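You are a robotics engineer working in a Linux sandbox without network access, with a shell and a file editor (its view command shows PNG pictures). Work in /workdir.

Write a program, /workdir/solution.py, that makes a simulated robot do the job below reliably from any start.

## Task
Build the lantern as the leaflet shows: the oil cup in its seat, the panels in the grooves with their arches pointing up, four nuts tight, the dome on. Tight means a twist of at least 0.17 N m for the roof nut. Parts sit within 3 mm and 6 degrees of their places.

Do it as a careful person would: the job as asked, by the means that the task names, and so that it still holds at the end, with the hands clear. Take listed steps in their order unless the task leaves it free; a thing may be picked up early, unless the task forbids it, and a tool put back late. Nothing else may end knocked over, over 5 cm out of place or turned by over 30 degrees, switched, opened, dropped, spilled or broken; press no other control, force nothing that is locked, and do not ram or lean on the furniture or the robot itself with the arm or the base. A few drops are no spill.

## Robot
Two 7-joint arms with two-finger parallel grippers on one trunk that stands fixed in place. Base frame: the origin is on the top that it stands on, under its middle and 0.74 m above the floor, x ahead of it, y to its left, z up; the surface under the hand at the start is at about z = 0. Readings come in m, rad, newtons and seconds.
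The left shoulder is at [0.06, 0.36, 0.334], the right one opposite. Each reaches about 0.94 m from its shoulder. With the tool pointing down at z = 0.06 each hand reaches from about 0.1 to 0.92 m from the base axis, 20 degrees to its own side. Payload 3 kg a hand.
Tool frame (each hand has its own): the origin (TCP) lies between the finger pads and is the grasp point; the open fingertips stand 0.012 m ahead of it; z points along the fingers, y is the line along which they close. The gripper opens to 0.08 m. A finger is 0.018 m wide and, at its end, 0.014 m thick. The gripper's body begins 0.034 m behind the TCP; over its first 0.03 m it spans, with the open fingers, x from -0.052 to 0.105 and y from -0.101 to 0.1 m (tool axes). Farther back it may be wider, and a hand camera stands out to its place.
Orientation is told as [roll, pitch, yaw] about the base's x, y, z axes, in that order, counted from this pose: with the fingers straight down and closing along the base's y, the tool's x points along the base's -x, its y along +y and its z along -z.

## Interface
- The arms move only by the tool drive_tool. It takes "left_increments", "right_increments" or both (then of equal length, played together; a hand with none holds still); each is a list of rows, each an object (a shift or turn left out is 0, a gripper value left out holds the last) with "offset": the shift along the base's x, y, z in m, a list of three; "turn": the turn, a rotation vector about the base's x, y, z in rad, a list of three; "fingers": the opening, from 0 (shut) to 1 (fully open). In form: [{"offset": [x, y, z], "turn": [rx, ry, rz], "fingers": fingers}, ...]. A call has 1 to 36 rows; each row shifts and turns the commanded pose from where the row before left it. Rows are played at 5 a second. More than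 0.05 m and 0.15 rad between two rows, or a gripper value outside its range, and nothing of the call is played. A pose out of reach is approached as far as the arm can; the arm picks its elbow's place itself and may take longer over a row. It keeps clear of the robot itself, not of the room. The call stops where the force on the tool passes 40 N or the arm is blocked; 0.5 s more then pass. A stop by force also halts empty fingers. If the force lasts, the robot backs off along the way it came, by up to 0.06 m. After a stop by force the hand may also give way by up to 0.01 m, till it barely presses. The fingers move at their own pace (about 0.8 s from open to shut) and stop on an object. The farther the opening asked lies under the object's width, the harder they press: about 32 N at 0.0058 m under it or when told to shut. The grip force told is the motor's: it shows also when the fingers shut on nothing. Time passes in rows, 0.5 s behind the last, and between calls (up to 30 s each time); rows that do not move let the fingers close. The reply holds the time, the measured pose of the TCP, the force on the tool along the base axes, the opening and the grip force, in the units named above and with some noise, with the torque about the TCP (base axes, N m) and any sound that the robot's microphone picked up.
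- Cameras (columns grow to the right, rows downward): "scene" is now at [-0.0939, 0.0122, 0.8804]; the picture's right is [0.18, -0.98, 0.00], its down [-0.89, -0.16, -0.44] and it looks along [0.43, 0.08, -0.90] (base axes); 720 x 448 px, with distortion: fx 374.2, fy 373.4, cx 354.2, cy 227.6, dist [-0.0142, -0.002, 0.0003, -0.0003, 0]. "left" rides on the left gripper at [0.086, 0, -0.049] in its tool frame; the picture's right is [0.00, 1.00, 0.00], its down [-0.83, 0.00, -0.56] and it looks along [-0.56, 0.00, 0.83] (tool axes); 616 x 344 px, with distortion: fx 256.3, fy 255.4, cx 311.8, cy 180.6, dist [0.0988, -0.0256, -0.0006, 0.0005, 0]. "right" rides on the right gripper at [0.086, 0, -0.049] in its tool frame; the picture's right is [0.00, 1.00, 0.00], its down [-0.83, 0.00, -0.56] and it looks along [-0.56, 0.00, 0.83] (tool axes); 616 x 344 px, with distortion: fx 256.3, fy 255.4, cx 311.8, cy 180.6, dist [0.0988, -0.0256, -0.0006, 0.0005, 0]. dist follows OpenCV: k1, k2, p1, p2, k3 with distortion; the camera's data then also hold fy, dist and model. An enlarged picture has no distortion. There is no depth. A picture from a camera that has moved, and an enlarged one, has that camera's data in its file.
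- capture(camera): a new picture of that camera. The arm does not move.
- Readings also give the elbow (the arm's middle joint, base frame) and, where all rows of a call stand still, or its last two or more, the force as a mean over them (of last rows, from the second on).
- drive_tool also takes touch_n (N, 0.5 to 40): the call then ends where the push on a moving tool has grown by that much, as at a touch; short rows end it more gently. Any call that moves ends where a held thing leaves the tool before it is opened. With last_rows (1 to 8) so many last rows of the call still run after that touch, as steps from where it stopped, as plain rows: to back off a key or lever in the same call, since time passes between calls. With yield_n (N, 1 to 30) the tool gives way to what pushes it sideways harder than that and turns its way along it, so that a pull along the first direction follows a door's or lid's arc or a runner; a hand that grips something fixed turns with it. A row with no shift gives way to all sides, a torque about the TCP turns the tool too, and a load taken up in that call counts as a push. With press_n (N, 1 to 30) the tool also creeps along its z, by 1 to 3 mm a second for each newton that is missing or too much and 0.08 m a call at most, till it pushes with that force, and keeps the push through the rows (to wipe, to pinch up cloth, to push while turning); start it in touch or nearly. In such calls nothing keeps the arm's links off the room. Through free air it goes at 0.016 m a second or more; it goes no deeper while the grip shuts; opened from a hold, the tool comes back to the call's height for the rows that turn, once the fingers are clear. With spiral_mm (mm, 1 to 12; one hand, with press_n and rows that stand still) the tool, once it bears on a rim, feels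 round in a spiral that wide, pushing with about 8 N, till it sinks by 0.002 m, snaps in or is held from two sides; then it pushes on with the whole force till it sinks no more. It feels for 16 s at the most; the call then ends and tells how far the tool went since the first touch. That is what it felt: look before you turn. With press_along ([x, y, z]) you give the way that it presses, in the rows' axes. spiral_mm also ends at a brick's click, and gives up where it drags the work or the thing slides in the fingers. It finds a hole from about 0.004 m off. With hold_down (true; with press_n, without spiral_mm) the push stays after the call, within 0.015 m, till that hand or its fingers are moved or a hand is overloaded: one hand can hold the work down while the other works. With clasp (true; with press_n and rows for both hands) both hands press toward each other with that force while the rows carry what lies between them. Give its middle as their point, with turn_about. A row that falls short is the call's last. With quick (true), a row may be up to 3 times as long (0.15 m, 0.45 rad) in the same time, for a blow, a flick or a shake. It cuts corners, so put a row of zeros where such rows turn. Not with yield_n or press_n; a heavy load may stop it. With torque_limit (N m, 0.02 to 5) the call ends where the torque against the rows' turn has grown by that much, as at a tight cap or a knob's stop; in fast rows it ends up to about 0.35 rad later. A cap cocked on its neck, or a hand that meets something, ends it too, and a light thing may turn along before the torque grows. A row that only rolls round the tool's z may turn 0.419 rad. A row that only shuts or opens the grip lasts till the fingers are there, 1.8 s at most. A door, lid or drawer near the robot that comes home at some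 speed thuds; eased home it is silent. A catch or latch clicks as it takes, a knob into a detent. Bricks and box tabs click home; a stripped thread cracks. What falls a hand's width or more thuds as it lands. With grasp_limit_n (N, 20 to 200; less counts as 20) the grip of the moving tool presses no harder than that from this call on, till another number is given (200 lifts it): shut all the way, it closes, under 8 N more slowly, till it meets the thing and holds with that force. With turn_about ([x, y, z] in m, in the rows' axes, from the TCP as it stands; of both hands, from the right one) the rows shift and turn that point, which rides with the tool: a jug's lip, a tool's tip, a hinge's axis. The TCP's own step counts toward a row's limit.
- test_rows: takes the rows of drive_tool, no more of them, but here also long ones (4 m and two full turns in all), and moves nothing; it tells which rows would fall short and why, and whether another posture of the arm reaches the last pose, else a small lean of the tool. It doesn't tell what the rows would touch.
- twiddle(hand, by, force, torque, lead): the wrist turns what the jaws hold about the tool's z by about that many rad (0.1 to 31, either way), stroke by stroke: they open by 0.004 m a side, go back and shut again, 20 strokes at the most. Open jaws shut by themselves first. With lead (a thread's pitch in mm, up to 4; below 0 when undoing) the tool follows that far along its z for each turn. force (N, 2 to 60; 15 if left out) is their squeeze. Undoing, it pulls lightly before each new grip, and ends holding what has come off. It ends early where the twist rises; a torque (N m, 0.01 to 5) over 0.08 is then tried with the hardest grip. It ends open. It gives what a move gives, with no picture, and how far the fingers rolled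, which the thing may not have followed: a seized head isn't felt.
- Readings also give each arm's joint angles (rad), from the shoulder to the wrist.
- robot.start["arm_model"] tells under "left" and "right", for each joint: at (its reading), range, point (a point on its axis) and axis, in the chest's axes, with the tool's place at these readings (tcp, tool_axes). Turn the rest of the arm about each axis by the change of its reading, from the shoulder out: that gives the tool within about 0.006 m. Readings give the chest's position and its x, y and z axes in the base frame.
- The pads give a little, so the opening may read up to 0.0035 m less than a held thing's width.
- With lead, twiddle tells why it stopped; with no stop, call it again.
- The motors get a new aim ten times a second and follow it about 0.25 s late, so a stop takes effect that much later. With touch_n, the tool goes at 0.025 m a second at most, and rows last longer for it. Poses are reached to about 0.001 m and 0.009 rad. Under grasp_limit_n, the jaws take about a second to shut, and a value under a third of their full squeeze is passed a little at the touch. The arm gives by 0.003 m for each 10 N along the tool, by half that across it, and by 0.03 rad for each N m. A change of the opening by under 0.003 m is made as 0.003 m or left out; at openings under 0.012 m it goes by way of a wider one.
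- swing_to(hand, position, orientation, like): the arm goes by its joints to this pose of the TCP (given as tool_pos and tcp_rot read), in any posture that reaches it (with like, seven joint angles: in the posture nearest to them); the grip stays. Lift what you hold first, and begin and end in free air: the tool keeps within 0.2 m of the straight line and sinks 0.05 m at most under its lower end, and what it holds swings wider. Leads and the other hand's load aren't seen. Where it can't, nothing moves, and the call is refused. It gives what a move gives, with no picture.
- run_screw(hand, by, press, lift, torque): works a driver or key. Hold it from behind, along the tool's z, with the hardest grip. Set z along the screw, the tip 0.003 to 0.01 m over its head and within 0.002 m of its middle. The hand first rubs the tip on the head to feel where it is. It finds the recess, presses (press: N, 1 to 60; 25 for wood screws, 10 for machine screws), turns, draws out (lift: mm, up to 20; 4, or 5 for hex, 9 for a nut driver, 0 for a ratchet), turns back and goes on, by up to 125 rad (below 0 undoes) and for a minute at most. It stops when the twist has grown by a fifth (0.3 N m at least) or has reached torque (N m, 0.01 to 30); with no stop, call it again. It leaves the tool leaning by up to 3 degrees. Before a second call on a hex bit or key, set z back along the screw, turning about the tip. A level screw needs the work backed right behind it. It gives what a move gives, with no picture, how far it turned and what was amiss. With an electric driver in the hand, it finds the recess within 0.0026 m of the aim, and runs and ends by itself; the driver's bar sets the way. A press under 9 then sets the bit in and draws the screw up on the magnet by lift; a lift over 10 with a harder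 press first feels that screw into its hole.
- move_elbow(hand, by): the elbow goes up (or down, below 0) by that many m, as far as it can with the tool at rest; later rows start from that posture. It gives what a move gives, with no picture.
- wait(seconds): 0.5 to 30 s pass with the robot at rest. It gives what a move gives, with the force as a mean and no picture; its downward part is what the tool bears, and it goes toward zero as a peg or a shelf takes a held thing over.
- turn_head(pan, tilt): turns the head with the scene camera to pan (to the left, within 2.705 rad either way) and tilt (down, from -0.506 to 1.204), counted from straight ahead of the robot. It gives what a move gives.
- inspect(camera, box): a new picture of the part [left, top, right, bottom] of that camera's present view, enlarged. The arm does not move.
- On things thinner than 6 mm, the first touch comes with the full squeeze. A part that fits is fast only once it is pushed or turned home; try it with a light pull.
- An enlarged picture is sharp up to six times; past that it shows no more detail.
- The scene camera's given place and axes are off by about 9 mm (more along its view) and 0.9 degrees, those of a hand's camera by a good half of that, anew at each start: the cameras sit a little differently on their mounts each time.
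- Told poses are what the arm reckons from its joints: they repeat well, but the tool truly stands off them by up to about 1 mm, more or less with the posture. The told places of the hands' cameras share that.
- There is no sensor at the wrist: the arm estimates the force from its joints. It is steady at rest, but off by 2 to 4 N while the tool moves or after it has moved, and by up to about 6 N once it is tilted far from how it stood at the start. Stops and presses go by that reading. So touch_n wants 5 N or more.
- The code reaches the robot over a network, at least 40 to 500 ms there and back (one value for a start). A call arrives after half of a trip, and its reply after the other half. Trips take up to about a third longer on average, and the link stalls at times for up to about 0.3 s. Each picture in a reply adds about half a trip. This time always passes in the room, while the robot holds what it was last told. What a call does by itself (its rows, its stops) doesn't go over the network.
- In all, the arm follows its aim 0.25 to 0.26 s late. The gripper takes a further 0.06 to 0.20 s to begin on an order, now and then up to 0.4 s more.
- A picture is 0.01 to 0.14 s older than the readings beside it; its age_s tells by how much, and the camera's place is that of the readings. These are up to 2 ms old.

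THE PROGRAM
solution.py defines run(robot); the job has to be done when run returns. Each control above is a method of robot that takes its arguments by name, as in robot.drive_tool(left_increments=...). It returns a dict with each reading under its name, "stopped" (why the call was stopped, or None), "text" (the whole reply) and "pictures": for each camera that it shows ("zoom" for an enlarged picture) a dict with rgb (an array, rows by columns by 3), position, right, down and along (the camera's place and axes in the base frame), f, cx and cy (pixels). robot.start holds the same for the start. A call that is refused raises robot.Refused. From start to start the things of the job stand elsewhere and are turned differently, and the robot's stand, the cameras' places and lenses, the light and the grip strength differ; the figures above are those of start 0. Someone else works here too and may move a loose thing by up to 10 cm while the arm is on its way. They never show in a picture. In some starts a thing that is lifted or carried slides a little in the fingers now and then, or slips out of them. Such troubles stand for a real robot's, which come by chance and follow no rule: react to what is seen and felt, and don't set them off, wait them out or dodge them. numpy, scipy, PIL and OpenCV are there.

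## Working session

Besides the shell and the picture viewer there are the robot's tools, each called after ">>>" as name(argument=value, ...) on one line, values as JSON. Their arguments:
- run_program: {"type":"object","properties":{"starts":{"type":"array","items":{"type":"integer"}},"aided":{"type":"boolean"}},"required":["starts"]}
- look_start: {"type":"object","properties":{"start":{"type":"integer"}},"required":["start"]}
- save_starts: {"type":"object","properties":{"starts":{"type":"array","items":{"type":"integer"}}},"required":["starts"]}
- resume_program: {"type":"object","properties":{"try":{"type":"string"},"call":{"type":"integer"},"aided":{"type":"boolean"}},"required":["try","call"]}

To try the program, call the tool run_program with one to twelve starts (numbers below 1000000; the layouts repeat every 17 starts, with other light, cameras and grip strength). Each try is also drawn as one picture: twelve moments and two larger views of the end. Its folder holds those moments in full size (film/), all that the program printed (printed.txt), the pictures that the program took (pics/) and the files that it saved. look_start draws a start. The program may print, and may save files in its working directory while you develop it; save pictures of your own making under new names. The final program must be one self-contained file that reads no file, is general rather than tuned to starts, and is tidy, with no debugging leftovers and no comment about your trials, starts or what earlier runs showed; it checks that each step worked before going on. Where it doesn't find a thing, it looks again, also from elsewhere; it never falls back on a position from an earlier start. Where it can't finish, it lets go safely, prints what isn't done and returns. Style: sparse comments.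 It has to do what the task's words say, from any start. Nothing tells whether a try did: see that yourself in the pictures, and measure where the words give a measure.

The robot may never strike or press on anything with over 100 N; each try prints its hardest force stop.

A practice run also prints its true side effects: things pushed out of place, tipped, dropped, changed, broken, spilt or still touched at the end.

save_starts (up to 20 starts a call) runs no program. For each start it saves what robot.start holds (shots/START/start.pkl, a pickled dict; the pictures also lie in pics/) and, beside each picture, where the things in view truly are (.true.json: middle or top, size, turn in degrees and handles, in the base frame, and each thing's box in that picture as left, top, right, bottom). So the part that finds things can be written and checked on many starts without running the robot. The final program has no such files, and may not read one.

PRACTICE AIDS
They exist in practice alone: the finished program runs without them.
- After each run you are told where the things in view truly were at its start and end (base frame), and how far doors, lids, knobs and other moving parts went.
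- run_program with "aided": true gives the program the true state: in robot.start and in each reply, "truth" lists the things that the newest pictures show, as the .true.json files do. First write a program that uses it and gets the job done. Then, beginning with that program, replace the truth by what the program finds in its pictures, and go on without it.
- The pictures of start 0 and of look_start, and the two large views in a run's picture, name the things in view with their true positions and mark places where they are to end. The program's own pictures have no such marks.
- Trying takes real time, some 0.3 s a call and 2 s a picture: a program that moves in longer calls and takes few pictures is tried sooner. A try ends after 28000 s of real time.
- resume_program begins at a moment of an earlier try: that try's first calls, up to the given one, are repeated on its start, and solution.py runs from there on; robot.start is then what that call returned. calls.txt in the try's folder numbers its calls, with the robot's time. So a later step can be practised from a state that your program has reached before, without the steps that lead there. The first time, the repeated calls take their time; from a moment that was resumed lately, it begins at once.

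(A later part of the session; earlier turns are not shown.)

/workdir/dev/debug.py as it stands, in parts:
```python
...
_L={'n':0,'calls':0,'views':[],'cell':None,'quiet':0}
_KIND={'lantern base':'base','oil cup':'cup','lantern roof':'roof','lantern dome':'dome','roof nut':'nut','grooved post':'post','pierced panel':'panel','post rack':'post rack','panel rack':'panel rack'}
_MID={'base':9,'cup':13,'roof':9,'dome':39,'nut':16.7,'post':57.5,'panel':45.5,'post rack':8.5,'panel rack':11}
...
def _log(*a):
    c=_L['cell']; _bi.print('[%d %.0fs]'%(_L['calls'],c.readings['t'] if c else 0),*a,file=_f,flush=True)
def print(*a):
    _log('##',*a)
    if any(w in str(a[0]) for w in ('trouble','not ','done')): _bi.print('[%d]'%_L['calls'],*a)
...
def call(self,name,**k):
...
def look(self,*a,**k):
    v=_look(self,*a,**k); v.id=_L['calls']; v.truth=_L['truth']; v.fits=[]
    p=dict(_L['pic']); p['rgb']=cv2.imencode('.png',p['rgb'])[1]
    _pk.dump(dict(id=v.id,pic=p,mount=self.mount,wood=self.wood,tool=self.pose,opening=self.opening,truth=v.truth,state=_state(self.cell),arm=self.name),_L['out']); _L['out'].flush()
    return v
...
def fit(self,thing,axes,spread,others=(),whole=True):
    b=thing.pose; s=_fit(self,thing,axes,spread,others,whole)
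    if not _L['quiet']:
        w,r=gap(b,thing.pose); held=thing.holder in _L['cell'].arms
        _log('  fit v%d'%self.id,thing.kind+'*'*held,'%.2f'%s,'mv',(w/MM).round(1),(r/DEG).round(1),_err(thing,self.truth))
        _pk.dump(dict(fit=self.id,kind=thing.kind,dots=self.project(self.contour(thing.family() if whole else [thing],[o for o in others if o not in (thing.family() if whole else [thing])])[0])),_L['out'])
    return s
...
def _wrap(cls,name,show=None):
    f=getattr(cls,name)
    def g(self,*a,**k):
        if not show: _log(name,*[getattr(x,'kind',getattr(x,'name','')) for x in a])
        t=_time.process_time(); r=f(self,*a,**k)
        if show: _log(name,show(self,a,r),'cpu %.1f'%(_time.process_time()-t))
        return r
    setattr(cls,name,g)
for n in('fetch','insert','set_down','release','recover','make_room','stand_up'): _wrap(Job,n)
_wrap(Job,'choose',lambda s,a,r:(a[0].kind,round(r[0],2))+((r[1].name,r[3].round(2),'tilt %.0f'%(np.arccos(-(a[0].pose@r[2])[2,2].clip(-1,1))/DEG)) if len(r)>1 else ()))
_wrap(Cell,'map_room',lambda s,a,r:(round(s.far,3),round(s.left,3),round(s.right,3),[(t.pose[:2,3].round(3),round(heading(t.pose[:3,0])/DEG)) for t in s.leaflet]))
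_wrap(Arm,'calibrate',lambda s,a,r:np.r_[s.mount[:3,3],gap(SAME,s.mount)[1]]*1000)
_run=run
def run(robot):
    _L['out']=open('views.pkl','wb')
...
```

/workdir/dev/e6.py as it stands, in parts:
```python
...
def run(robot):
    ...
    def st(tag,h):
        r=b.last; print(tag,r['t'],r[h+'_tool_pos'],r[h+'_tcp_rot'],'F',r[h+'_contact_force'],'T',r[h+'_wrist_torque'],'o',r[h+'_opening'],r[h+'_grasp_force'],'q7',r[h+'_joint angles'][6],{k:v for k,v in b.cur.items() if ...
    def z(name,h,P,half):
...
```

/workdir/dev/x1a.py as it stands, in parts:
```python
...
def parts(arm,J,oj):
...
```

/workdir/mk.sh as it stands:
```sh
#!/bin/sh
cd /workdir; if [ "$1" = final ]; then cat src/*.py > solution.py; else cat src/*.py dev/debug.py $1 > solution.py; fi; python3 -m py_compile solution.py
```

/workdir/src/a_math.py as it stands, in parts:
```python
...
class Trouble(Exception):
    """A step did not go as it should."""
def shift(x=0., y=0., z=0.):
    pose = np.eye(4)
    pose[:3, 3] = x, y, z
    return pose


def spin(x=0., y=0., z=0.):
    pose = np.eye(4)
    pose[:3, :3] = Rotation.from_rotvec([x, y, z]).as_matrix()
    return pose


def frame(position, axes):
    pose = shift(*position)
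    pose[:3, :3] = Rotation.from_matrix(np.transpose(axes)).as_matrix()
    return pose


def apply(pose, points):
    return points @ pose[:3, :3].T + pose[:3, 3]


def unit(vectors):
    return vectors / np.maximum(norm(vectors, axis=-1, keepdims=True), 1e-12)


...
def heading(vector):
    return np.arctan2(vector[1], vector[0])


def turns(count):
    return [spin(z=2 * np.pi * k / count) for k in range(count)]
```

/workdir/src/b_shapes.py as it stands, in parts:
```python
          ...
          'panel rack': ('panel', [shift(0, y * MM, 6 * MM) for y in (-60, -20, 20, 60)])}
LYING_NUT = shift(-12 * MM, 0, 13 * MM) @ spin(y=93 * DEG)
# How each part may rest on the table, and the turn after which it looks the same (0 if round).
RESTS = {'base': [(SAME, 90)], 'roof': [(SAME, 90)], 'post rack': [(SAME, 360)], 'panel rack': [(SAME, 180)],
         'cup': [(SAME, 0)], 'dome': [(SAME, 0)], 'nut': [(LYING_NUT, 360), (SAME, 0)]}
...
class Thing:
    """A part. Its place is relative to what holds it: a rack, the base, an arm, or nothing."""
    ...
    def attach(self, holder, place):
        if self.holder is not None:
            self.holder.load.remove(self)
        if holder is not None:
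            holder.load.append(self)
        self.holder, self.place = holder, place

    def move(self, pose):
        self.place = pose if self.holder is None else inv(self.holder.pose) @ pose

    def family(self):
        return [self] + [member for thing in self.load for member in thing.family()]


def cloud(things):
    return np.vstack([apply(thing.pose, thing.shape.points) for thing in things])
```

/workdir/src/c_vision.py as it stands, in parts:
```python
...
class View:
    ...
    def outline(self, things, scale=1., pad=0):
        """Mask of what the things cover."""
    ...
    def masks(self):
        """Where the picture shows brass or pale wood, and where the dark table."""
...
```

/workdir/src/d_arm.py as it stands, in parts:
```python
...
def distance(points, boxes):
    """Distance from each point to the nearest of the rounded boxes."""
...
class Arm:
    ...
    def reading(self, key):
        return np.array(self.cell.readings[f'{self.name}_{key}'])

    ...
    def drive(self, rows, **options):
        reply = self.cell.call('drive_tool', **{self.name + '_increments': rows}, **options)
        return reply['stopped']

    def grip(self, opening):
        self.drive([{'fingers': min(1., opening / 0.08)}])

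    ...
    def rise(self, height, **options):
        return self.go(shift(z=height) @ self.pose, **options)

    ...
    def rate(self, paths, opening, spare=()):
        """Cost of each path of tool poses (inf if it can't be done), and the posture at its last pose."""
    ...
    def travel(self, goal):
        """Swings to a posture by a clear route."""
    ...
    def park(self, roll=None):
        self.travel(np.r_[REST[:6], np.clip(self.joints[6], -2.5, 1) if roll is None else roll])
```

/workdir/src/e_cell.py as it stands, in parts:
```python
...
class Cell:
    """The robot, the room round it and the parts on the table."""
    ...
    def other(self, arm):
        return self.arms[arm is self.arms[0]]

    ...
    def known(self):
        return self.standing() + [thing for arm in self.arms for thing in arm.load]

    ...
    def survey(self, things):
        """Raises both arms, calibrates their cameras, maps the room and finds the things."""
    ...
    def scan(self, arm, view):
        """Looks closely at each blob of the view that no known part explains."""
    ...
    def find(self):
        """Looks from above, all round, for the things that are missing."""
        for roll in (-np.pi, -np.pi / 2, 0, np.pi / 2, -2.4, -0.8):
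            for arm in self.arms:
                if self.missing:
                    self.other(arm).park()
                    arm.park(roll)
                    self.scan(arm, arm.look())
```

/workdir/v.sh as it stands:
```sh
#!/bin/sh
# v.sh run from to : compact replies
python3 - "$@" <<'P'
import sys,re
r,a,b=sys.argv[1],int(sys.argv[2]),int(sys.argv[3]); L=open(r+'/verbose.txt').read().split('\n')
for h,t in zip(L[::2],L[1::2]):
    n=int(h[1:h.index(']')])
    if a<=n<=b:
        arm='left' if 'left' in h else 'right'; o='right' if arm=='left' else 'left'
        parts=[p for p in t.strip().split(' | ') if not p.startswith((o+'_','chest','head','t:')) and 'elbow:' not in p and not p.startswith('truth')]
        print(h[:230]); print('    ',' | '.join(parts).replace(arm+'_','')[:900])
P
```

```bash
cd /workdir && cp -r src src_old1 && cat > src/f_job.py <<'E'


# ---------------------------------------------------------------- handling

HOVER = 0.135
# In mm: the part's width between the pads, the opening to come with, the TCP's height over its foot,
# and how far over its seat it can first touch.
GRIPS = {'base': (29.4, 44, 26, 0), 'cup': (39.5, 60, 25, 5), 'post': (14, 28, 91, 11), 'panel': (2, 20, 83, 92),
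         'roof': (54, 74, 19.5, 12), 'nut': (25, 40, 16.5, 9), 'dome': (15, 36, 66, 8)}
STROKE = 0.835  # a nut is turned to and fro by this angle, so that the fingers miss the roof's collar


def top_grasps(thing):
    """Tool poses in the part's frame, each with a cost."""
    yaws = turns({'post': 4, 'panel': 2}.get(thing.kind, 24))
    tilts = {'post': (0, -20, 20, 35), 'panel': (0, -12, 12)}.get(thing.kind, (0,))
    height = GRIPS[thing.kind][2] * MM
    return [(yaw @ shift(z=height - 1e-4 * abs(tilt)) @ spin(y=tilt * DEG) @ FINGERS_DOWN, abs(tilt) / 25)
            for yaw in yaws for tilt in tilts]


def side_grasps(leans):
    """Grasps of a lying nut from above its tip, with the tool this far from the nut's axis."""
    return [(shift(z=14.5 * MM) @ spin(y=-lean * DEG) @ roll @ FINGERS_DOWN @ shift(z=-6 * MM), 0.)
            for lean in leans for roll in turns(2)]


def descents(goals, sweep=0.):
    """Key poses of the way down to each goal, from the goal up."""
    goals = np.array(goals)
    twists = [goals @ spin(z=angle) for angle in (-sweep, sweep) if sweep]
    return np.stack(twists + [shift(z=HOVER * part) @ goals for part in (0, 0.25, 0.6, 1)], 1)


def upright(thing):
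    return thing.pose[2, 2] > 0.95


class Handler:
    """Takes parts, carries them and puts them on the table."""

    def __init__(self, robot):
        self.cell, self.base = Cell(robot), Thing('base')

    def hand_of(self, thing):
        return thing.holder if thing.holder in self.cell.arms else None

    def placings(self, arm, thing, grasps, seats, sweep=0.):
        """Cost and hovering posture for each grasp at each seat."""
        goals = np.array([seat @ grasp for grasp in grasps for seat, _ in seats])
        _, first, index = np.unique(goals.reshape(-1, 16).round(4) + 0., axis=0, return_index=True, return_inverse=True)
        goals, index = goals[first], index.ravel()
        outward = goals[:, :2, 3] - self.base.pose[:2, 3]
        facing = np.sum(unit(goals[:, :2, 0]) * unit(outward), 1)
        fair = np.abs(facing) > 0.97 if sweep else np.ones(len(goals), bool)
        costs, postures = np.full(len(goals), np.inf), np.zeros((len(goals), 7))
        costs[fair], postures[fair] = arm.rate(descents(goals[fair], sweep), GRIPS[thing.kind][1] * MM, [thing])
        costs += 0.2 * (abs(norm(outward, axis=1) - 0.05) < 0.03) * (1 - facing)
        return (costs[index].reshape(len(grasps), -1) + [cost for _, cost in seats],
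                postures[index].reshape(len(grasps), -1, 7))

    def choose(self, thing, grasps, seats, sweep=0.):
        """The cheapest way to take a thing to one of the seats: cost, seat's index, arm, grasp, hovering posture."""
        best = np.inf, 0
        for arm in self.cell.arms:
            picks = descents([thing.pose @ grasp for grasp, _ in grasps])
            costs, postures = arm.rate(picks, GRIPS[thing.kind][1] * MM, [thing])
            costs += [cost for _, cost in grasps]
            costs += 0.2 * (np.abs(arm.joints - REST)[:6].max() < 0.1)
            fair = [k for k in np.argsort(costs) if costs[k] < min(best[0], costs.min() + 2)]
            if fair:
                costs = costs[fair, None] + self.placings(arm, thing, [grasps[k][0] for k in fair], seats, sweep)[0]
                if costs.min() < best[0]:
                    k, seat = np.unravel_index(costs.argmin(), costs.shape)
                    best = costs.min(), seat, arm, grasps[fair[k]][0], postures[fair[k]]
        return best

    def free_spots(self, thing, count):
        """Roomy places on the table that both arms reach, each with a cost."""
        cell = self.cell
        spots = np.stack(np.meshgrid(np.arange(0.22, cell.far - 0.12, 0.02), np.arange(-0.44, 0.45, 0.02), 0), -1)
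        spots = spots.reshape(-1, 3)
        boxes = cell.boxes(thing.family()) + [(self.base.pose, LANTERN)] * (thing is not self.base)
        room = distance(spots, boxes) - norm(thing.shape.bulk[0, :2])
        tall = distance(spots + [0, 0, 0.09], [box for box in boxes if box[1][4] > 0.06])
        feet = distance(spots, cell.columns)
        costs = (20 * np.maximum(0.06 - room, 0) + 8 * np.maximum(0.17 - tall, 0) + 8 * np.maximum(0.25 - feet, 0)
                 + norm(spots[:, :2] - [0.38, 0], axis=1) + 0.5 * norm(spots[:, :2] - thing.pose[:2, 3], axis=1))
        costs[(room < 0.012) | (spots[:, 1] < cell.right + 0.1)] = np.inf
        chosen = []
        while len(chosen) < count and np.isfinite(costs.min()):
            chosen.append((shift(*spots[costs.argmin()]), costs.min()))
            costs[norm(spots - chosen[-1][0][:3, 3], axis=1) < 0.07] = np.inf
        if not chosen:
            raise Trouble('there is no free place on the table')
        return chosen

    def locate(self, arm, view, thing, spread):
        """Measures a thing that stands on the table, and looks for it anew if it has gone."""
        before = thing.pose
        spins = not (upright(thing) and thing.kind in ('cup', 'dome', 'nut'))
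        axes = shift(*cloud([thing]).mean(0))
        support = view.fit(thing, axes, [spread, spread, 0, 0, 0, spins * spread * 12], self.cell.known())
        shown = view.outline(thing.family()) & ~view.outline(view.fingers + arm.load)
        if support < 0.4 or not shown.any() or view.masks()[1][shown].mean() > 0.3:
            thing.move(before)
            self.cell.missing.append(thing)
            self.cell.scan(arm, arm.look())
            raise Trouble(f'the {thing.kind} is not where it was')

    def refine(self, view, thing):
        """Measures a part within the play that its holder leaves it."""
        play = {'post': [0.001, 0.001, 0, 0.015, 0.015, 0.1], 'panel': [0.002, 0.001, 0, 0.04, 0.005, 0.02],
                'roof': [0.002, 0.002, 0, 0, 0, 0.02]}.get(thing.kind, [0.002, 0.002, 0, 0, 0, 0])
        return view.fit(thing, thing.pose, play, self.cell.known(), whole=False)

    def find_grooves(self, view, post):
        """Turns a post by quarters till its grooves lie as in the picture."""
        pose, tried = post.pose, []
        for quarter in turns(4):
            post.move(pose @ quarter)
            tried.append((self.refine(view, post), post.pose))
        post.move(max(tried, key=lambda entry: entry[0])[1])
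        return not np.allclose(post.pose[:2, :2], pose[:2, :2], atol=0.5)

    def check_hold(self, arm, thing):
        if arm.opening < 0.6 * GRIPS[thing.kind][0] * MM:
            raise Trouble(f'the {thing.kind} is not in the fingers')

    def measure_held(self, arm, view, thing, slide):
        """Measures how a part lies between the pads. A slender one shows too little to tell a sideways slide."""
        self.check_hold(arm, thing)
        before, slender = thing.pose, thing.kind in ('post', 'panel')
        spread = [0.0002 if slender else slide, 0.0006, slide, 0.008, 15 * slide, 0.01 * slender]
        if view.fit(thing, arm.pose, spread, self.cell.known()) < 0.35:
            thing.move(before)
            raise Trouble(f'the {thing.kind} cannot be made out in the fingers')

    def fetch(self, thing, arm, grasp, posture):
        cell, (width, opening) = self.cell, MM * np.array(GRIPS[thing.kind][:2])
        cell.other(arm).park()
        arm.travel(posture)
        root, planned = thing.holder or thing, thing.pose
        self.locate(arm, arm.look(cloud(root.family()), 0.02), root, 0.014)
        if norm(gap(planned, thing.pose)[0]) > 0.01:
            raise Trouble(f'the {thing.kind} stands off the place that was planned for')
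        over = cloud([thing])[:, 2].max() - (thing.pose @ grasp)[2, 3] + 0.022
        arm.go(shift(z=over) @ thing.pose @ grasp, opening=opening)
        view = arm.look(cloud([thing]))
        if thing.kind == 'post' and self.find_grooves(view, thing):
            raise Trouble('the post has its grooves on other sides than was planned for')
        if root is thing:
            self.locate(arm, view, thing, 0.004)
        elif self.refine(view, thing) < 0.35:
            raise Trouble(f'the {thing.kind} is not in its place in the {root.kind}')
        goal = thing.pose @ grasp
        arm.go(shift(z=over - 0.008) @ goal)
        if arm.go(goal, step=0.005, touch=7) and gap(goal, arm.pose)[0][2] > 0.002:
            raise Trouble(f'the hand met something on its way down to the {thing.kind}')
        arm.grip(0)
        if abs(arm.opening - width) > min(0.003, 0.7 * width):
            arm.grip(opening)
            raise Trouble(f'the fingers did not close well on the {thing.kind}')
        askew = gap(inv(grasp), inv(arm.pose) @ thing.pose)[0]
        thing.attach(arm, shift(askew[0], 0, askew[2]) @ inv(grasp))
        arm.rise(0.02, step=0.005)
        arm.rise(HOVER - 0.02, step=0.03)
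        self.check_hold(arm, thing)

    def carry(self, arm, thing, seats, sweep=0.):
        """Brings the held thing over the best of the seats and tells which that is."""
        costs, postures = self.placings(arm, thing, [inv(thing.place)], seats, sweep)
        if not np.isfinite(costs.min()):
            raise Trouble(f'the {thing.kind} cannot be brought to its place as it is held')
        arm.travel(postures[0, costs.argmin()])
        self.check_hold(arm, thing)
        return int(costs.argmin())

    def release(self, arm, thing, holder, place):
        arm.grip(GRIPS[thing.kind][1] * MM)
        thing.attach(holder, place)
        arm.rise(0.03, step=0.01)
        arm.rise(0.07)

    def set_down(self, arm, thing, seats):
        """Puts the held thing on the table."""
        seat = seats[self.carry(arm, thing, seats)][0]
        arm.go(shift(z=0.025) @ seat @ inv(thing.place))
        self.measure_held(arm, arm.look(cloud([thing]), 0.015), thing, 0.008)
        arm.go(shift(z=0.006) @ seat @ inv(thing.place))
        arm.rise(-0.01, step=0.0015, touch=5)
        rest = max((rest for rest, _ in RESTS[thing.kind]), key=lambda rest: -abs(rest[2, 2] - seat[2, 2]))
        axis = 0 if rest[2, 2] > 0.5 else 2
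        self.release(arm, thing, None,
                     shift(*thing.pose[:2, 3]) @ spin(z=heading(thing.pose[:3, axis])) @ shift(-rest[0, 3]) @ rest)
        self.locate(arm, arm.look(cloud([thing]), 0.02), thing, 0.008)

    def shift_to(self, thing, grasps, seats):
        """Moves a thing to one of these places on the table; False if no arm can."""
        if not self.hand_of(thing):
            cost, _, *way = self.choose(thing, grasps, seats)
            if not np.isfinite(cost):
                return False
            self.fetch(thing, *way)
        self.set_down(thing.holder, thing, seats)
        return True

    def make_room(self, thing):
        """Moves a thing to a roomier place; a lying nut so that it can be stood up from there."""
        seats = [(spot @ yaw, cost) for spot, cost in self.free_spots(thing, 4) for yaw in turns(12)]
        grasps = top_grasps(thing)
        if not upright(thing):
            seats = [(seat @ LYING_NUT, cost) for seat, cost in seats]
            tilted = [grasp for grasp, _ in side_grasps([44])]
            later = np.min([self.placings(arm, thing, tilted, seats)[0] for arm in self.cell.arms], (0, 1))
            seats, grasps = [(seat, cost) for (seat, _), cost in zip(seats, later)], side_grasps((93, 78, 108, 63))
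        if not self.shift_to(thing, grasps, seats):
            raise Trouble(f'no hand can get at the {thing.kind}')

    def stand_up(self, nut):
        """Takes a lying nut with the hand tilted one way and sets it down with the hand tilted the other."""
        seats = [(spot @ yaw @ shift(z=8.6 * MM * np.sin(lean * DEG)) @ spin(y=lean * DEG), cost + lean / 20)
                 for spot, cost in self.free_spots(nut, 3) for yaw in turns(12) for lean in (8, 16)]
        if not self.shift_to(nut, side_grasps((44, 62)), seats):
            self.make_room(nut)
E
cat > src/g_job.py <<'E'


# ---------------------------------------------------------------- the job

class Job(Handler):
    def __init__(self, robot):
        super().__init__(robot)
        self.racks = [Thing('post rack'), Thing('panel rack')]
        self.parts = [Thing('cup'), *self.racks[0].load, *self.racks[1].load, Thing('roof'),
                      *[Thing('nut') for _ in range(4)], Thing('dome')]

    def mounted(self, kind):
        return [part for part in self.base.load if part.kind == kind]

    def vacancies(self, part):
        """The places on the base that are left for a part, as seats, and how far the hand turns there."""
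        places = [place for place in PLACES[part.kind]
                  if all(norm((place - other.place)[:2, 3]) > 0.02 for other in self.mounted(part.kind))]
        return places, [(self.base.pose @ place, 0.) for place in places], STROKE * (part.kind == 'nut')

    def rehearse(self, site, rated):
        """Thinks the build through with the base at a site; tells the highest cost that rated gives a part."""
        saved = [(thing, thing.holder, thing.place) for thing in [self.base, *self.parts]]
        self.base.attach(None, site)
        worst = 0.
        for part in self.parts:
            if part.holder is not self.base and np.isfinite(worst):
                places, *goal = self.vacancies(part)
                cost, index = rated(part, *goal)[:2]
                worst = max(worst, cost)
                part.attach(self.base, places[index])
        for thing, holder, place in saved:
            thing.attach(holder, place)
        return worst

    def effort(self, part, seats, sweep):
        """What a part costs at its best seat; a loose one could be moved first, so its own place doesn't count."""
        if part.holder:
            return self.choose(part, top_grasps(part), seats, sweep)
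        grasps = [grasp for grasp, _ in top_grasps(part)]
        costs = np.min([self.placings(arm, part, grasps, seats, sweep)[0] for arm in self.cell.arms], (0, 1))
        return costs.min(), costs.argmin()

    def site_base(self):
        """Leaves the base where it is if there is room to work there, else moves it."""
        base = self.base
        here = np.inf if self.hand_of(base) else self.rehearse(base.pose, self.effort)
        print('site cost', here)
        if here > 2.5:
            sites = [spot @ spin(z=heading(base.pose[:3, 0])) for spot, _ in self.free_spots(base, 3)]
            sites = [(site, self.rehearse(site, self.effort)) for site in sites]
            print('site costs', sites)
            sites = [(site, cost) for site, cost in sites if cost < here - 0.5]
            if not (sites and self.shift_to(base, top_grasps(base), sites)) and not np.isfinite(here):
                raise Trouble('there is no place to build at')
        return True

    def prepare(self, part):
        """Stands a nut up, and moves a loose part that the lantern would hem in."""
        if not upright(part):
            return self.stand_up(part)

        def rated(other, *goal):
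            return self.choose(part, top_grasps(part), *goal) if other is part else (0, 0)

        if self.hand_of(part) or self.rehearse(self.base.pose, rated) > 2.5:
            self.make_room(part)
        return True

    def guides(self, part, place):
        """The mounted parts that a part goes into or onto."""
        if part.kind in ('nut', 'dome'):
            return self.mounted('roof')
        posts = sorted(self.mounted('post'), key=lambda post: norm((post.place - place)[:2, 3]))
        return posts[:{'panel': 2, 'roof': 4}.get(part.kind, 0)]

    def seat(self, part, place):
        """Where a part belongs, going by its guides."""
        pose, guides = self.base.pose @ place, self.guides(part, place)
        if part.kind == 'panel':
            a, b = (min(apply(post.pose, GROOVE_TOPS), key=lambda top: norm(top - pose[:3, 3])) for post in guides)
            return shift(*(a + b)[:2] / 2, pose[2, 3]) @ spin(z=heading((b - a) * np.sign((b - a) @ pose[:3, 0])))
        if part.kind == 'roof':
            pose[:2, 3] = np.mean([(post.pose @ shift(z=0.115))[:2, 3] for post in guides], 0)
        elif guides:
            roof = guides[0]
            pose = roof.pose @ inv(min(PLACES['roof'], key=lambda ideal: norm(ideal - roof.place))) @ place
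        return pose

    def sight(self, arm, part, place):
        """Measures the held part and its seat in one picture."""
        seat, points = self.seat(part, place), cloud([part])
        points = points[points[:, 2] < points[:, 2].min() + 0.05]
        view = arm.look(np.vstack([points, seat[:3, 3] + [0, 0, GRIPS[part.kind][3] * MM]]), 0.025)
        self.measure_held(arm, view, part, 0.005)
        if not self.mounted('roof'):
            view.fit(self.base, seat, [0.002, 0.002, 0, 0, 0, 0.005], self.cell.known())
        if part.kind != 'roof':
            for guide in self.guides(part, place):
                self.refine(view, guide)

    def insert(self, arm, part, place):
        """Lowers the held part into its seat, or starts a nut on its stud."""
        entry = GRIPS[part.kind][3] * MM

        def aim(height):
            return shift(z=height) @ self.seat(part, place) @ inv(part.place) @ shift(aside * MM)

        def left():
            return gap(aim(0), arm.pose)[0][2]

        view = arm.look(cloud(self.base.family() + [part]))
        self.measure_held(arm, view, part, 0.008)
        self.locate(arm, view, self.base, 0.012)
        for aside in (0, 0, 2, -2, 4, -4):
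            arm.go(aim(entry + 0.012), step=0.03)
            self.sight(arm, part, place)
            for height in (0.008, 0.005, 0.002):
                arm.go(aim(entry + height))
            if entry > 0.03 and not arm.go(aim(entry - 0.008), step=0.002, touch=6):
                arm.go(aim(0.006), step=0.005, touch=8)
            if part.kind == 'nut':
                arm.go(aim(0.004), step=0.002, touch=6)
                print('nut landed', round(left() / MM, 1))
                arm.drive([{'turn': [0, 0, -STROKE / 6]}] * 12, press_n=5, press_along=[0, 0, -1],
                          turn_about=gap(arm.pose, part.pose)[0].tolist())
                print('nut turned', round(left() / MM, 1))
                if left() > 0.0068:
                    arm.drive([{}] * 3, press_n=8, press_along=[0, 0, -1], spiral_mm=3)
            elif entry < 0.03 or left() < 0.01:
                arm.go(aim(-0.004), step=0.002, touch=6)
            print(part.kind, 'left', (gap(aim(0), arm.pose)[0] / MM).round(1), arm.reading('contact_force'))
            self.check_hold(arm, part)
            if left() < (0.007 if part.kind == 'nut' else min(0.45 * entry, 0.005)):
                return
            arm.rise(entry + 0.012 - left(), step=0.01)
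        raise Trouble(f'the {part.kind} does not go into its place')

    def tighten(self, arm, nut, place):
        """Runs a started nut down in quick strokes, then twists it till the wrist feels it tight."""
        start = self.seat(nut, place) @ shift(z=0.0195) @ top_grasps(nut)[0][0] @ shift(z=GRIPS['nut'][2] * MM)
        start = shift(*nut.pose[:2, 3], start[2, 3]) @ spin(z=heading(arm.pose[:3, 0]) + np.pi) @ FINGERS_DOWN
        forth = [{'fingers': 0}] + [{'turn': [0, 0, -STROKE / 2]}] * 4
        back = [{'fingers': 0.39}] + [{'turn': [0, 0, STROKE / 2]}] * 4
        arm.grip(0.031)
        nut.attach(self.base, place)
        arm.go(start)
        for _ in range(6):
            if arm.drive((back + forth) * 3) or arm.opening < 0.02:
                break
        for _ in range(30):
            arm.grip(0.031)
            arm.go(start @ spin(z=-2 * STROKE))
            stopped = self.cell.call('twiddle', hand=arm.name, by=2 * STROKE, lead=1, torque=0.26, force=40)['stopped']
            print('twiddle', stopped)
            if stopped:
                return 'twist' in stopped
        return False

    def mount(self, part):
        """One go at bringing a part to its place; True once it sits there."""
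        places, seats, sweep = self.vacancies(part)
        if part.kind == 'nut' and not upright(part):
            return self.stand_up(part)
        if not self.hand_of(part):
            cost, _, *way = self.choose(part, top_grasps(part), seats, sweep)
            if not np.isfinite(cost):
                if part.holder:
                    raise Trouble(f'no hand can bring the {part.kind} to its place')
                return self.make_room(part)
            self.fetch(part, *way)
        arm = part.holder
        place = places[self.carry(arm, part, seats, sweep)]
        self.insert(arm, part, place @ spin(z=sweep))
        if part.kind == 'nut' and not self.tighten(arm, part, place):
            print('a nut is not tight')
        self.release(arm, part, self.base, place)
        view = arm.look(cloud(self.base.family()))
        self.locate(arm, view, self.base, 0.005)
        if self.refine(view, part) < 0.3:
            print(f'the {part.kind} is not seen in its place')
        return True

    def persist(self, action, *arguments):
        """Repeats an action until it tells that it is done, putting things right after each trouble."""
        for _ in range(8):
            try:
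                if action(*arguments):
                    return True
            except Trouble as trouble:
                print('trouble:', trouble)
                self.recover()
        return False

    def recover(self):
        cell = self.cell
        for arm in cell.arms:
            for thing in list(arm.load):
                if arm.opening < 0.6 * GRIPS[thing.kind][0] * MM:
                    thing.attach(None, thing.pose)
                    cell.things += [thing] * (thing not in cell.things)
                    cell.missing.append(thing)
            if arm.pose[2, 3] < 0.2:
                arm.rise(min(0.1, 0.22 - arm.pose[2, 3]), step=0.02)
        cell.find()

    def set_up(self):
        loose = [part for part in self.parts if not part.holder]
        self.cell.survey([self.base, *self.racks, *loose])
        if not self.persist(self.site_base):
            raise Trouble('the base has no place to be built on')
        for part in loose[1:]:
            self.persist(self.prepare, part)

    def build(self):
        for part in self.parts:
            if part.holder is not self.base and not self.persist(self.mount, part):
                raise Trouble(f'the {part.kind} could not be mounted')
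        for arm in self.cell.arms:
            arm.park()


def run(robot):
    job = Job(robot)
    try:
        job.set_up()
        job.build()
    except Trouble as trouble:
        print('not finished:', trouble)
E
python3 - <<'E'
import re
p='/workdir/src/g_job.py'; s=open(p).read()
s=s.replace("""        start = self.seat(nut, place) @ shift(z=0.0195) @ top_grasps(nut)[0][0] @ shift(z=GRIPS['nut'][2] * MM)
        start = shift(*nut.pose[:2, 3], start[2, 3]) @ spin(z=heading(arm.pose[:3, 0]) + np.pi) @ FINGERS_DOWN
""","""        end = shift(*nut.pose[:2, 3], place[2, 3] + 0.0195) @ spin(z=heading(-arm.pose[:3, 0])) @ FINGERS_DOWN
""").replace("arm.go(start)","arm.go(end)").replace("arm.go(start @ spin(z=-2 * STROKE))","arm.go(end @ spin(z=-2 * STROKE))")
open(p,'w').write(s)
p='/workdir/src/b_shapes.py'; s=open(p).read()
s=s.replace("LYING_NUT =","""# Where the parts belong in the base's frame.
PLACES = {'cup': [shift(z=13 * MM) @ yaw for yaw in turns(24)],
          'post': [side @ shift(-41 * MM, -41 * MM, 2 * MM) for side in turns(4)],
          'panel': [side @ shift(0, -41 * MM, 13 * MM) @ flip for side in turns(4) for flip in turns(2)],
          'roof': [shift(z=105 * MM) @ yaw for yaw in turns(4)],
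          'nut': [side @ shift(-41 * MM, -41 * MM, 108 * MM) @ yaw for side in turns(4) for yaw in turns(24)],
          'dome': [shift(z=115 * MM) @ yaw for yaw in turns(24)]}
GROOVE_TOPS = MM * np.array([(5, 0, 103), (0, 5, 103)])
LANTERN = 0.055, 0.055, 0, 0, 0.145
LYING_NUT =""",1)
open(p,'w').write(s)
p='/workdir/src/e_cell.py'; s=open(p).read()
s+="""        if self.missing:
            raise Trouble('cannot find: ' + ', '.join(thing.kind for thing in self.missing))
"""
open(p,'w').write(s)
p='/workdir/dev/debug.py'; s=open(p).read()
s=s.replace("for n in('fetch','insert','set_down','release','recover','make_room','stand_up'): _wrap(Job,n)","for n in('fetch','insert','set_down','release','recover','make_room','stand_up','tighten','prepare'): _wrap(Job,n)")
s=s.replace("+((r[1].name,r[3].round(2),'tilt %.0f'%(np.arccos(-(a[0].pose@r[2])[2,2].clip(-1,1))/DEG)) if len(r)>1 else ()))","+((r[2].name,r[4].round(2),'tilt %.0f'%(np.arccos(-(a[0].pose@r[3])[2,2].clip(-1,1))/DEG)) if len(r)>2 else ()))")
s=s.replace("(a[0].kind,round(r[0],2))","(a[0].kind,round(float(r[0]),2))")
s=s.replace("_run=run\n","""def _everything(job): return job.cell.arms+[job.base]+job.racks+job.parts
def _save(job):
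    c=job.cell; E=_everything(job); ix=lambda t:None if t is None else E.index(t)
    d=dict(things=[(ix(t.holder),t.place.tolist()) for t in E[2:]],listed=[ix(t) for t in c.things],missing=[ix(t) for t in c.missing],
           arms=[(a.mount.tolist(),np.array(a.wood).tolist(),a.eye.tolist()) for a in c.arms],fix=[(p.tolist(),[float(x) for x in b]) for p,b in c.fixtures],
           edges=[float(x) for x in(c.far,c.left,c.right)],leaflet=[t.pose.tolist() for t in c.leaflet],model=c.readings['arm_model'],
           lens=[{k:(np.array(v).tolist() if k!='rgb' else v.shape) for k,v in a.lens.items() if k in('rgb','f','cx','cy','position','right','down','along')} for a in c.arms])
    _bi.print(_L['calls'],repr(d),file=open('states.txt','a'))
def _load(robot,d,calls):
    st=dict(robot.start); st['arm_model']=d['model']; st['pictures']={n:dict(l,rgb=np.zeros(l['rgb'])) for n,l in zip(('left','right'),d['lens'])}
    class P:
        start=st
        def __getattr__(s,n): return getattr(robot,n)
    job=Job(P()); c=job.cell; E=_everything(job); _L['calls']=calls; _L['cell']=c
    for t,(h,p) in zip(E[2:],d['things']): t.attach(None if h is None else E[h],np.array(p))
    c.things=[E[k] for k in d['listed']]; c.missing=[E[k] for k in d['missing']]
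    for a,(m,w,e) in zip(c.arms,d['arms']): a.mount,a.wood,a.eye=np.array(m),np.array(w),np.array(e)
    c.fixtures=[(np.array(p),tuple(b)) for p,b in d['fix']]; c.far,c.left,c.right=d['edges']; c.leaflet=[Thing('leaflet',np.array(p)) for p in d['leaflet']]
    return job
def _saving(name):
    f=getattr(Job,name)
    def g(self,*a):
        _save(self); return f(self,*a)
    setattr(Job,name,g)
for n in('mount','prepare','site_base','recover'): _saving(n)
_run=run
""")
open(p,'w').write(s)
E
cat > resume.sh <<'E'
#!/bin/sh
# resume.sh runs/X call [body.py] : solution that goes on from a saved state
cd /workdir
python3 - "$@" > /tmp/res.py <<'P'
import sys
L=[l for l in open(sys.argv[1]+'/states.txt') if l.split()[0]==sys.argv[2]]
print('\n_STATE='+L[0].split(' ',1)[1])
print('def _body(job):\n    job.build()')
if len(sys.argv)>3: print(open(sys.argv[3]).read())
print('''def _run(robot):
    job=_load(robot,_STATE,%s)
    try: _body(job)
    except Trouble as t: print('not finished:',t)'''%sys.argv[2])
P
./mk.sh /tmp/res.py
E
chmod +x resume.sh; ./mk.sh && echo ok
cat > /tmp/side.py <<'E'

def _run(robot):
    job=Job(robot); c=job.cell
    loose=[p for p in job.parts if not p.holder]; c.survey([job.base,*job.racks,*loose])
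    L,R=c.arms
    def goto(arm,G):
        cost,post=arm.rate(np.array(G)[:,None],.03); k=cost.argmin(); _log('goto',cost); arm.travel(post[k])
    for part in (job.parts[-1],job.parts[0],job.parts[9]):
        seats=[(shift(*part.pose[:2,3])@y,0) for y in turns(24)]
        cost,_,*way=job.choose(part,top_grasps(part),seats); job.fetch(part,*way); arm=way[0]; oth=c.other(arm); s=1 if oth is L else -1
        goto(arm,[shift(.42,-.05*s,.36)@spin(z=a)@FINGERS_DOWN for a in(0,np.pi)])
        oth.grip(.08)
        P=cloud([part]).mean(0)
        for tilt in (56,):
            # the other camera looks level at the part
            cam=frame(P+[0,s*.22,0],[[-s,0,0],[0,0,-1],[0,-s,0]])
            goto(oth,[cam@inv(oth.eye)])
            v=oth.look(cloud([part]),.008); v.fit(part,part.pose,[.004,.004,.004,.02,.02,0],[]); 
            v=oth.look(cloud([part]),.0)
            arm.rise(.07); v=oth.look(cloud([part]),.008); v.fit(part,part.pose,[.004,.004,.004,.02,.02,0],[])
        oth.park(); job.set_down(arm,part,seats)
E
./mk.sh /tmp/side.py
```

```text
ok
```

>>> run_program(starts=[5], aided=true)

```text
start 5: the program ran to its end; ended at 47 s after 38 calls; force stops 0; side effects: jl dome is still touched; picture: runs/021_start5/film.png
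truly, at the start (base frame, m): lantern base middle [0.376, -0.107, 0.009], turned 178.0 degrees; oil cup middle [0.197, -0.096, 0.013], turned -85.0 degrees; lantern roof middle [0.548, -0.047, 0.009], turned -95.0 degrees; grooved post middle [0.242, 0.28, 0.064], turned -119.0 degrees; pierced panel middle [0.471, 0.125, 0.052], turned -74.0 degrees; grooved post middle [0.216, 0.234, 0.064], turned -119.0 degrees; pierced panel middle [0.509, 0.136, 0.052], turned -74.0 degrees; grooved post middle [0.191, 0.189, 0.064], turned -119.0 degrees; pierced panel middle [0.547, 0.147, 0.052], turned -74.0 degrees; grooved post middle [0.166, 0.143, 0.064], turned -119.0 degrees; pierced panel middle [0.586, 0.159, 0.052], turned -74.0 degrees; lantern dome middle [0.305, -0.319, 0.039], turned 112.0 degrees; roof nut middle [0.254, -0.408, 0.012], turned -40.0 degrees; roof nut middle [0.456, -0.311, 0.012], turned 172.0 degrees; roof nut middle [0.248, -0.173, 0.012], turned -165.0 degrees; roof nut middle [0.3, -0.204, 0.012], turned 79.0 degrees
truly, at the end (base frame, m): lantern base middle [0.376, -0.107, 0.009], turned 178.0 degrees; oil cup middle [0.197, -0.096, 0.013], turned -85.0 degrees; lantern roof middle [0.548, -0.047, 0.009], turned -95.0 degrees; grooved post middle [0.242, 0.28, 0.064], turned -119.0 degrees; pierced panel middle [0.471, 0.125, 0.052], turned -74.0 degrees; grooved post middle [0.216, 0.234, 0.064], turned -119.0 degrees; pierced panel middle [0.509, 0.136, 0.052], turned -74.0 degrees; grooved post middle [0.191, 0.189, 0.064], turned -119.0 degrees; pierced panel middle [0.547, 0.147, 0.052], turned -74.0 degrees; grooved post middle [0.166, 0.143, 0.064], turned -119.0 degrees; pierced panel middle [0.586, 0.159, 0.052],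 turned -74.0 degrees; lantern dome middle [0.419, 0.05, 0.333], turned -68.0 degrees; roof nut middle [0.254, -0.408, 0.012], turned -40.0 degrees; roof nut middle [0.456, -0.311, 0.012], turned 172.0 degrees; roof nut middle [0.248, -0.173, 0.012], turned -165.0 degrees; roof nut middle [0.3, -0.204, 0.012], turned 79.0 degrees
Traceback (most recent call last):
  File "solution.py", line 743, in call
    reply = getattr(self.robot, name)(**arguments)
Refused: it found no way there; nothing moved

During handling of the above exception, another exception occurred:

Traceback (most recent call last):
  File "solution.py", line 1392, in run
    try: _run(robot)
         ~~~~^^^^^^^
  File "solution.py", line 1411, in _run
    goto(oth,[cam@inv(oth.eye)])
    ~~~~^^^^^^^^^^^^^^^^^^^^^^^^
  File "solution.py", line 1401, in goto
    cost,post=arm.rate(np.array(G)[:,None],.03); k=cost.argmin(); _log('goto',cost); arm.travel(post[k])
                                                                                     ~~~~~~~~~~^^^^^^^^^
  File "solution.py", line 718, in travel
    self.swing(joints)
    ~~~~~~~~~~^^^^^^^^
  File "solution.py", line 634, in swing
    reply = self.cell.call('swing_to', hand=self.name, position=pose[:3, 3].tolist(),
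  File "solution.py", line 1309, in call
    try: r=_call(self,name,**k)
           ~~~~~^^^^^^^^^^^^^^^
  File "solution.py", line 745, in call
    raise Trouble(f'{name} was refused: {refusal}')
<run_path>.Trouble: swing_to was refused: it found no way there; nothing moved
```

```bash
cd /workdir && tail -12 runs/021_start5/log.txt | cut -c1-330; ./v.sh runs/021_start5 35 38
```

```text
[19 18s]   identify v19 cup 0.56 nut 0.67 nut 0.64 nut 0.25 at [ 0.19 -0.1   0.  ] err [-3.2 -1.7  0. ] 0.0 tilt 0.0/0
[19 18s]   identify v19 nut 0.68 nut 0.65 nut 0.29 at [ 0.26 -0.17  0.01] err [-3.5 -1.7  0.1] 0.0 tilt 93.0/93
[21 18s]   identify v21 nut 0.61 nut 0.60 nut 0.21 at [ 0.24 -0.4   0.01] err [-4.3 -2.7  0.1] 0.0 tilt 93.0/93
[23 24s] map_room (np.float64(0.745), np.float64(0.62), np.float64(-0.775), [(array([ 0.5 , -0.26]), 2)]) cpu 0.0
[23 24s] choose ('dome', 0.31, 'left', array([ 0.96,  0.7 ,  0.34,  1.43, -0.25,  1.06, -1.78]), 'tilt 0') cpu 0.8
[23 24s] fetch dome left  
[27 30s]   fit v27 dome 0.55 mv [-1.4  0.2  0. ] [0. 0. 0.] err [-1.6  0.4 -0. ] 0.0 tilt 0.0/0
[29 32s]   fit v29 dome 0.57 mv [-0.2 -0.4  0. ] [0. 0. 0.] err [-1.8  0.  -0. ] 0.0 tilt 0.0/0
[34 40s] goto [0.03 0.03]
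[36 45s] goto [0.47]
[37 47s] REFUSED swing_to {'hand': 'right', 'position': [0.421, -0.081, 0.29], 'orientation': [3.141, 0.973, 1.572], 'like': [0.83, 0.426, -0.625, 2.606, 2.049, 2.333, 0.33]} [array([ 0.64, -0.24,  0.06,  2.26,  0.02,  1.12,  0.7 ]), array([ 0.39, -0.16, -0.29,  2.3 ,  1.02,  2.12, -0.61])]
[37 47s] END cpu 9.817067406
[35] swing_to {'hand': 'left', 'position': [0.42, 0.05, 0.36], 'orientation': [0.0, 0.0, 0.0], 'like': [0.705, -0.238, 0.006, 2.261, 0.001, 1.119, 0.71]} 
     tool_pos: [0.4202, 0.0503, 0.3603] | tcp_rot: [-0.004, 0.002, -0.005] | contact_force: [2.5, -0.3, -1.1] | wrist_torque: [0.2, 0.39, 0.08] | opening: 0.0145 | grasp_force: 41.1 | joint angles: [0.642, -0.239, 0.063, 2.26, 0.021, 1.119, 0.689]
[36] drive_tool {'right_increments': '1 rows sum [0 0 0] [0. 0. 0.] [1.0]'} 
     tool_pos: [0.3311, -0.36, 0.6132] | tcp_rot: [0.003, -0.002, 1.564] | contact_force: [-0.4, -1.4, -1.1] | mean force: [-0.41, -1.38, -1.08] | wrist_torque: [0.13, -0.18, -0.04] | opening: 0.08 | grasp_force: 0.1 | joint angles: [0.026, -0.749, -0.014, 2.0, -0.007, 1.894, -1.55] | right joints allow a turn about the tool's z of: [5.934, -4.363]
[37] swing_to {'hand': 'right', 'position': [0.347, -0.142, 0.447], 'orientation': [1.516, 0.127, 0.851], 'like': [0.428, -0.162, -0.32, 2.303, 1.021, 2.114, -0.61]} 
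     tool_pos: [0.3468, -0.1419, 0.4473] | tcp_rot: [1.517, 0.129, 0.853] | contact_force: [-0.7, -0.8, -0.9] | wrist_torque: [-0.01, -0.28, -0.27] | opening: 0.08 | grasp_force: 0.2 | joint angles: [0.394, -0.159, -0.286, 2.302, 1.023, 2.121, -0.611]
```

View /workdir/runs/021_start5/film.png

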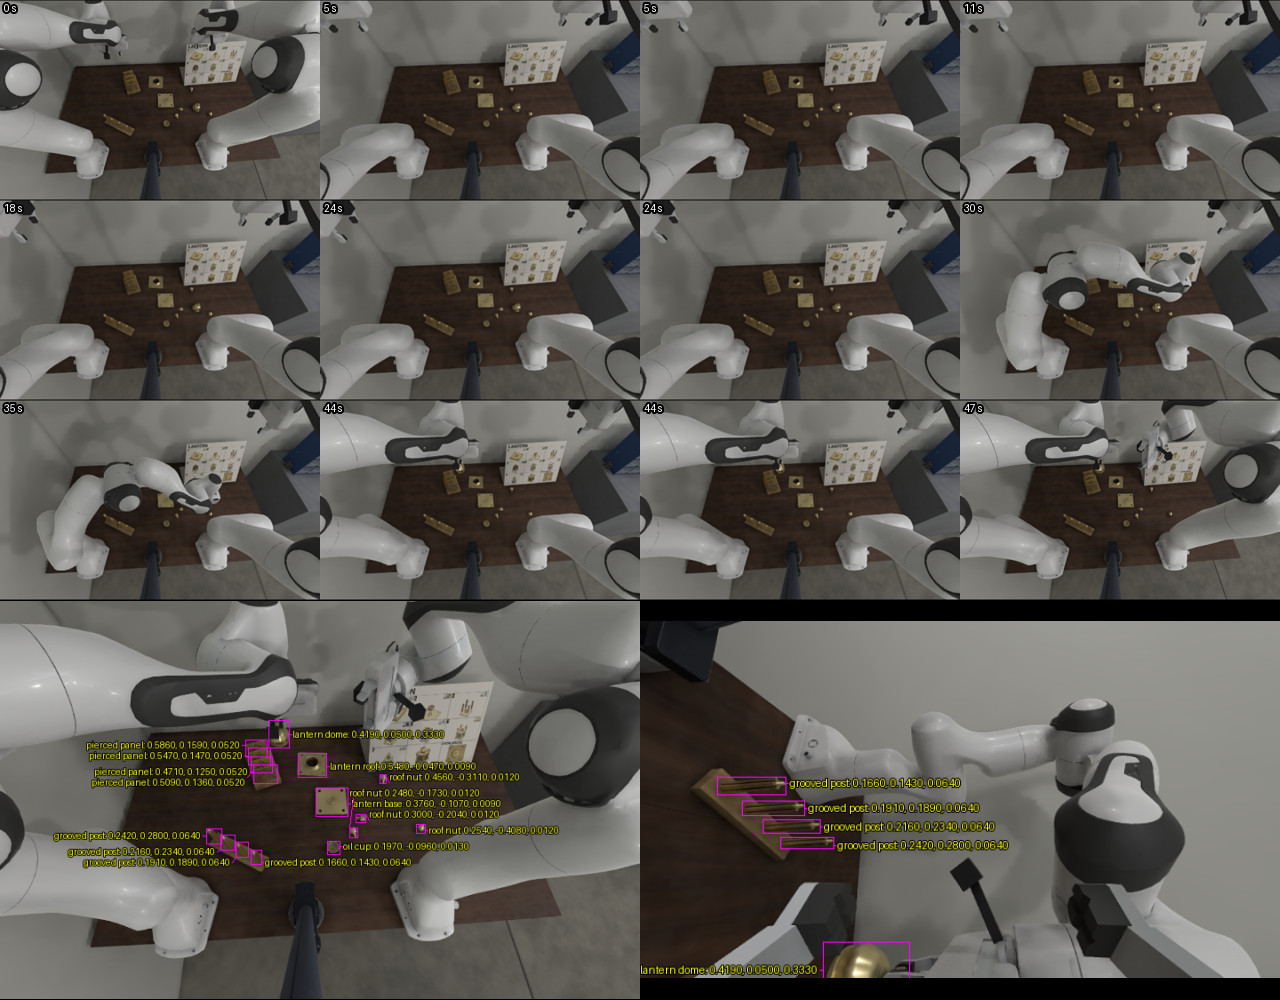

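```bash
cd /workdir && sed -i 's/cam=frame(P+\[0,s\*.22,0\],\[\[-s,0,0\],\[0,0,-1\],\[0,-s,0\]\])/cam=frame(P+[0,s*.28,0],[[s,0,0],[0,0,1],[0,-s,0]])/; s/shift(.42,-.05\*s,.36)/shift(.42,-.1*s,.3)/' /tmp/side.py && ./mk.sh /tmp/side.py
```

```text
(no output)
```

>>> run_program(starts=[5], aided=true)

```text
start 5: the program ran to its end; ended at 132 s after 105 calls; force stops 0; side effects: none; picture: runs/022_start5/film.png
truly, at the start (base frame, m): lantern base middle [0.376, -0.107, 0.009], turned 178.0 degrees; oil cup middle [0.197, -0.096, 0.013], turned -85.0 degrees; lantern roof middle [0.548, -0.047, 0.009], turned -95.0 degrees; grooved post middle [0.242, 0.28, 0.064], turned -119.0 degrees; pierced panel middle [0.471, 0.125, 0.052], turned -74.0 degrees; grooved post middle [0.216, 0.234, 0.064], turned -119.0 degrees; pierced panel middle [0.509, 0.136, 0.052], turned -74.0 degrees; grooved post middle [0.191, 0.189, 0.064], turned -119.0 degrees; pierced panel middle [0.547, 0.147, 0.052], turned -74.0 degrees; grooved post middle [0.166, 0.143, 0.064], turned -119.0 degrees; pierced panel middle [0.586, 0.159, 0.052], turned -74.0 degrees; lantern dome middle [0.305, -0.319, 0.039], turned 112.0 degrees; roof nut middle [0.254, -0.408, 0.012], turned -40.0 degrees; roof nut middle [0.456, -0.311, 0.012], turned 172.0 degrees; roof nut middle [0.248, -0.173, 0.012], turned -165.0 degrees; roof nut middle [0.3, -0.204, 0.012], turned 79.0 degrees
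truly, at the end (base frame, m): lantern base middle [0.376, -0.107, 0.009], turned 178.0 degrees; oil cup middle [0.195, -0.094, 0.013], turned 49.0 degrees; lantern roof middle [0.552, -0.049, 0.009], turned -105.0 degrees; grooved post middle [0.242, 0.28, 0.064], turned -119.0 degrees; pierced panel middle [0.471, 0.125, 0.052], turned -74.0 degrees; grooved post middle [0.216, 0.234, 0.064], turned -119.0 degrees; pierced panel middle [0.509, 0.136, 0.052], turned -74.0 degrees; grooved post middle [0.191, 0.189, 0.064], turned -119.0 degrees; pierced panel middle [0.547, 0.147, 0.052], turned -74.0 degrees; grooved post middle [0.166, 0.143, 0.064], turned -119.0 degrees; pierced panel middle [0.586, 0.159, 0.052], turned -74.0 degrees; lantern dome middle [0.312, -0.324, 0.039], turned 111.0 degrees; roof nut middle [0.254, -0.408, 0.012], turned -40.0 degrees; roof nut middle [0.456, -0.311, 0.012], turned 172.0 degrees; roof nut middle [0.248, -0.173, 0.012], turned -165.0 degrees; roof nut middle [0.3, -0.204, 0.012], turned 79.0 degrees
```

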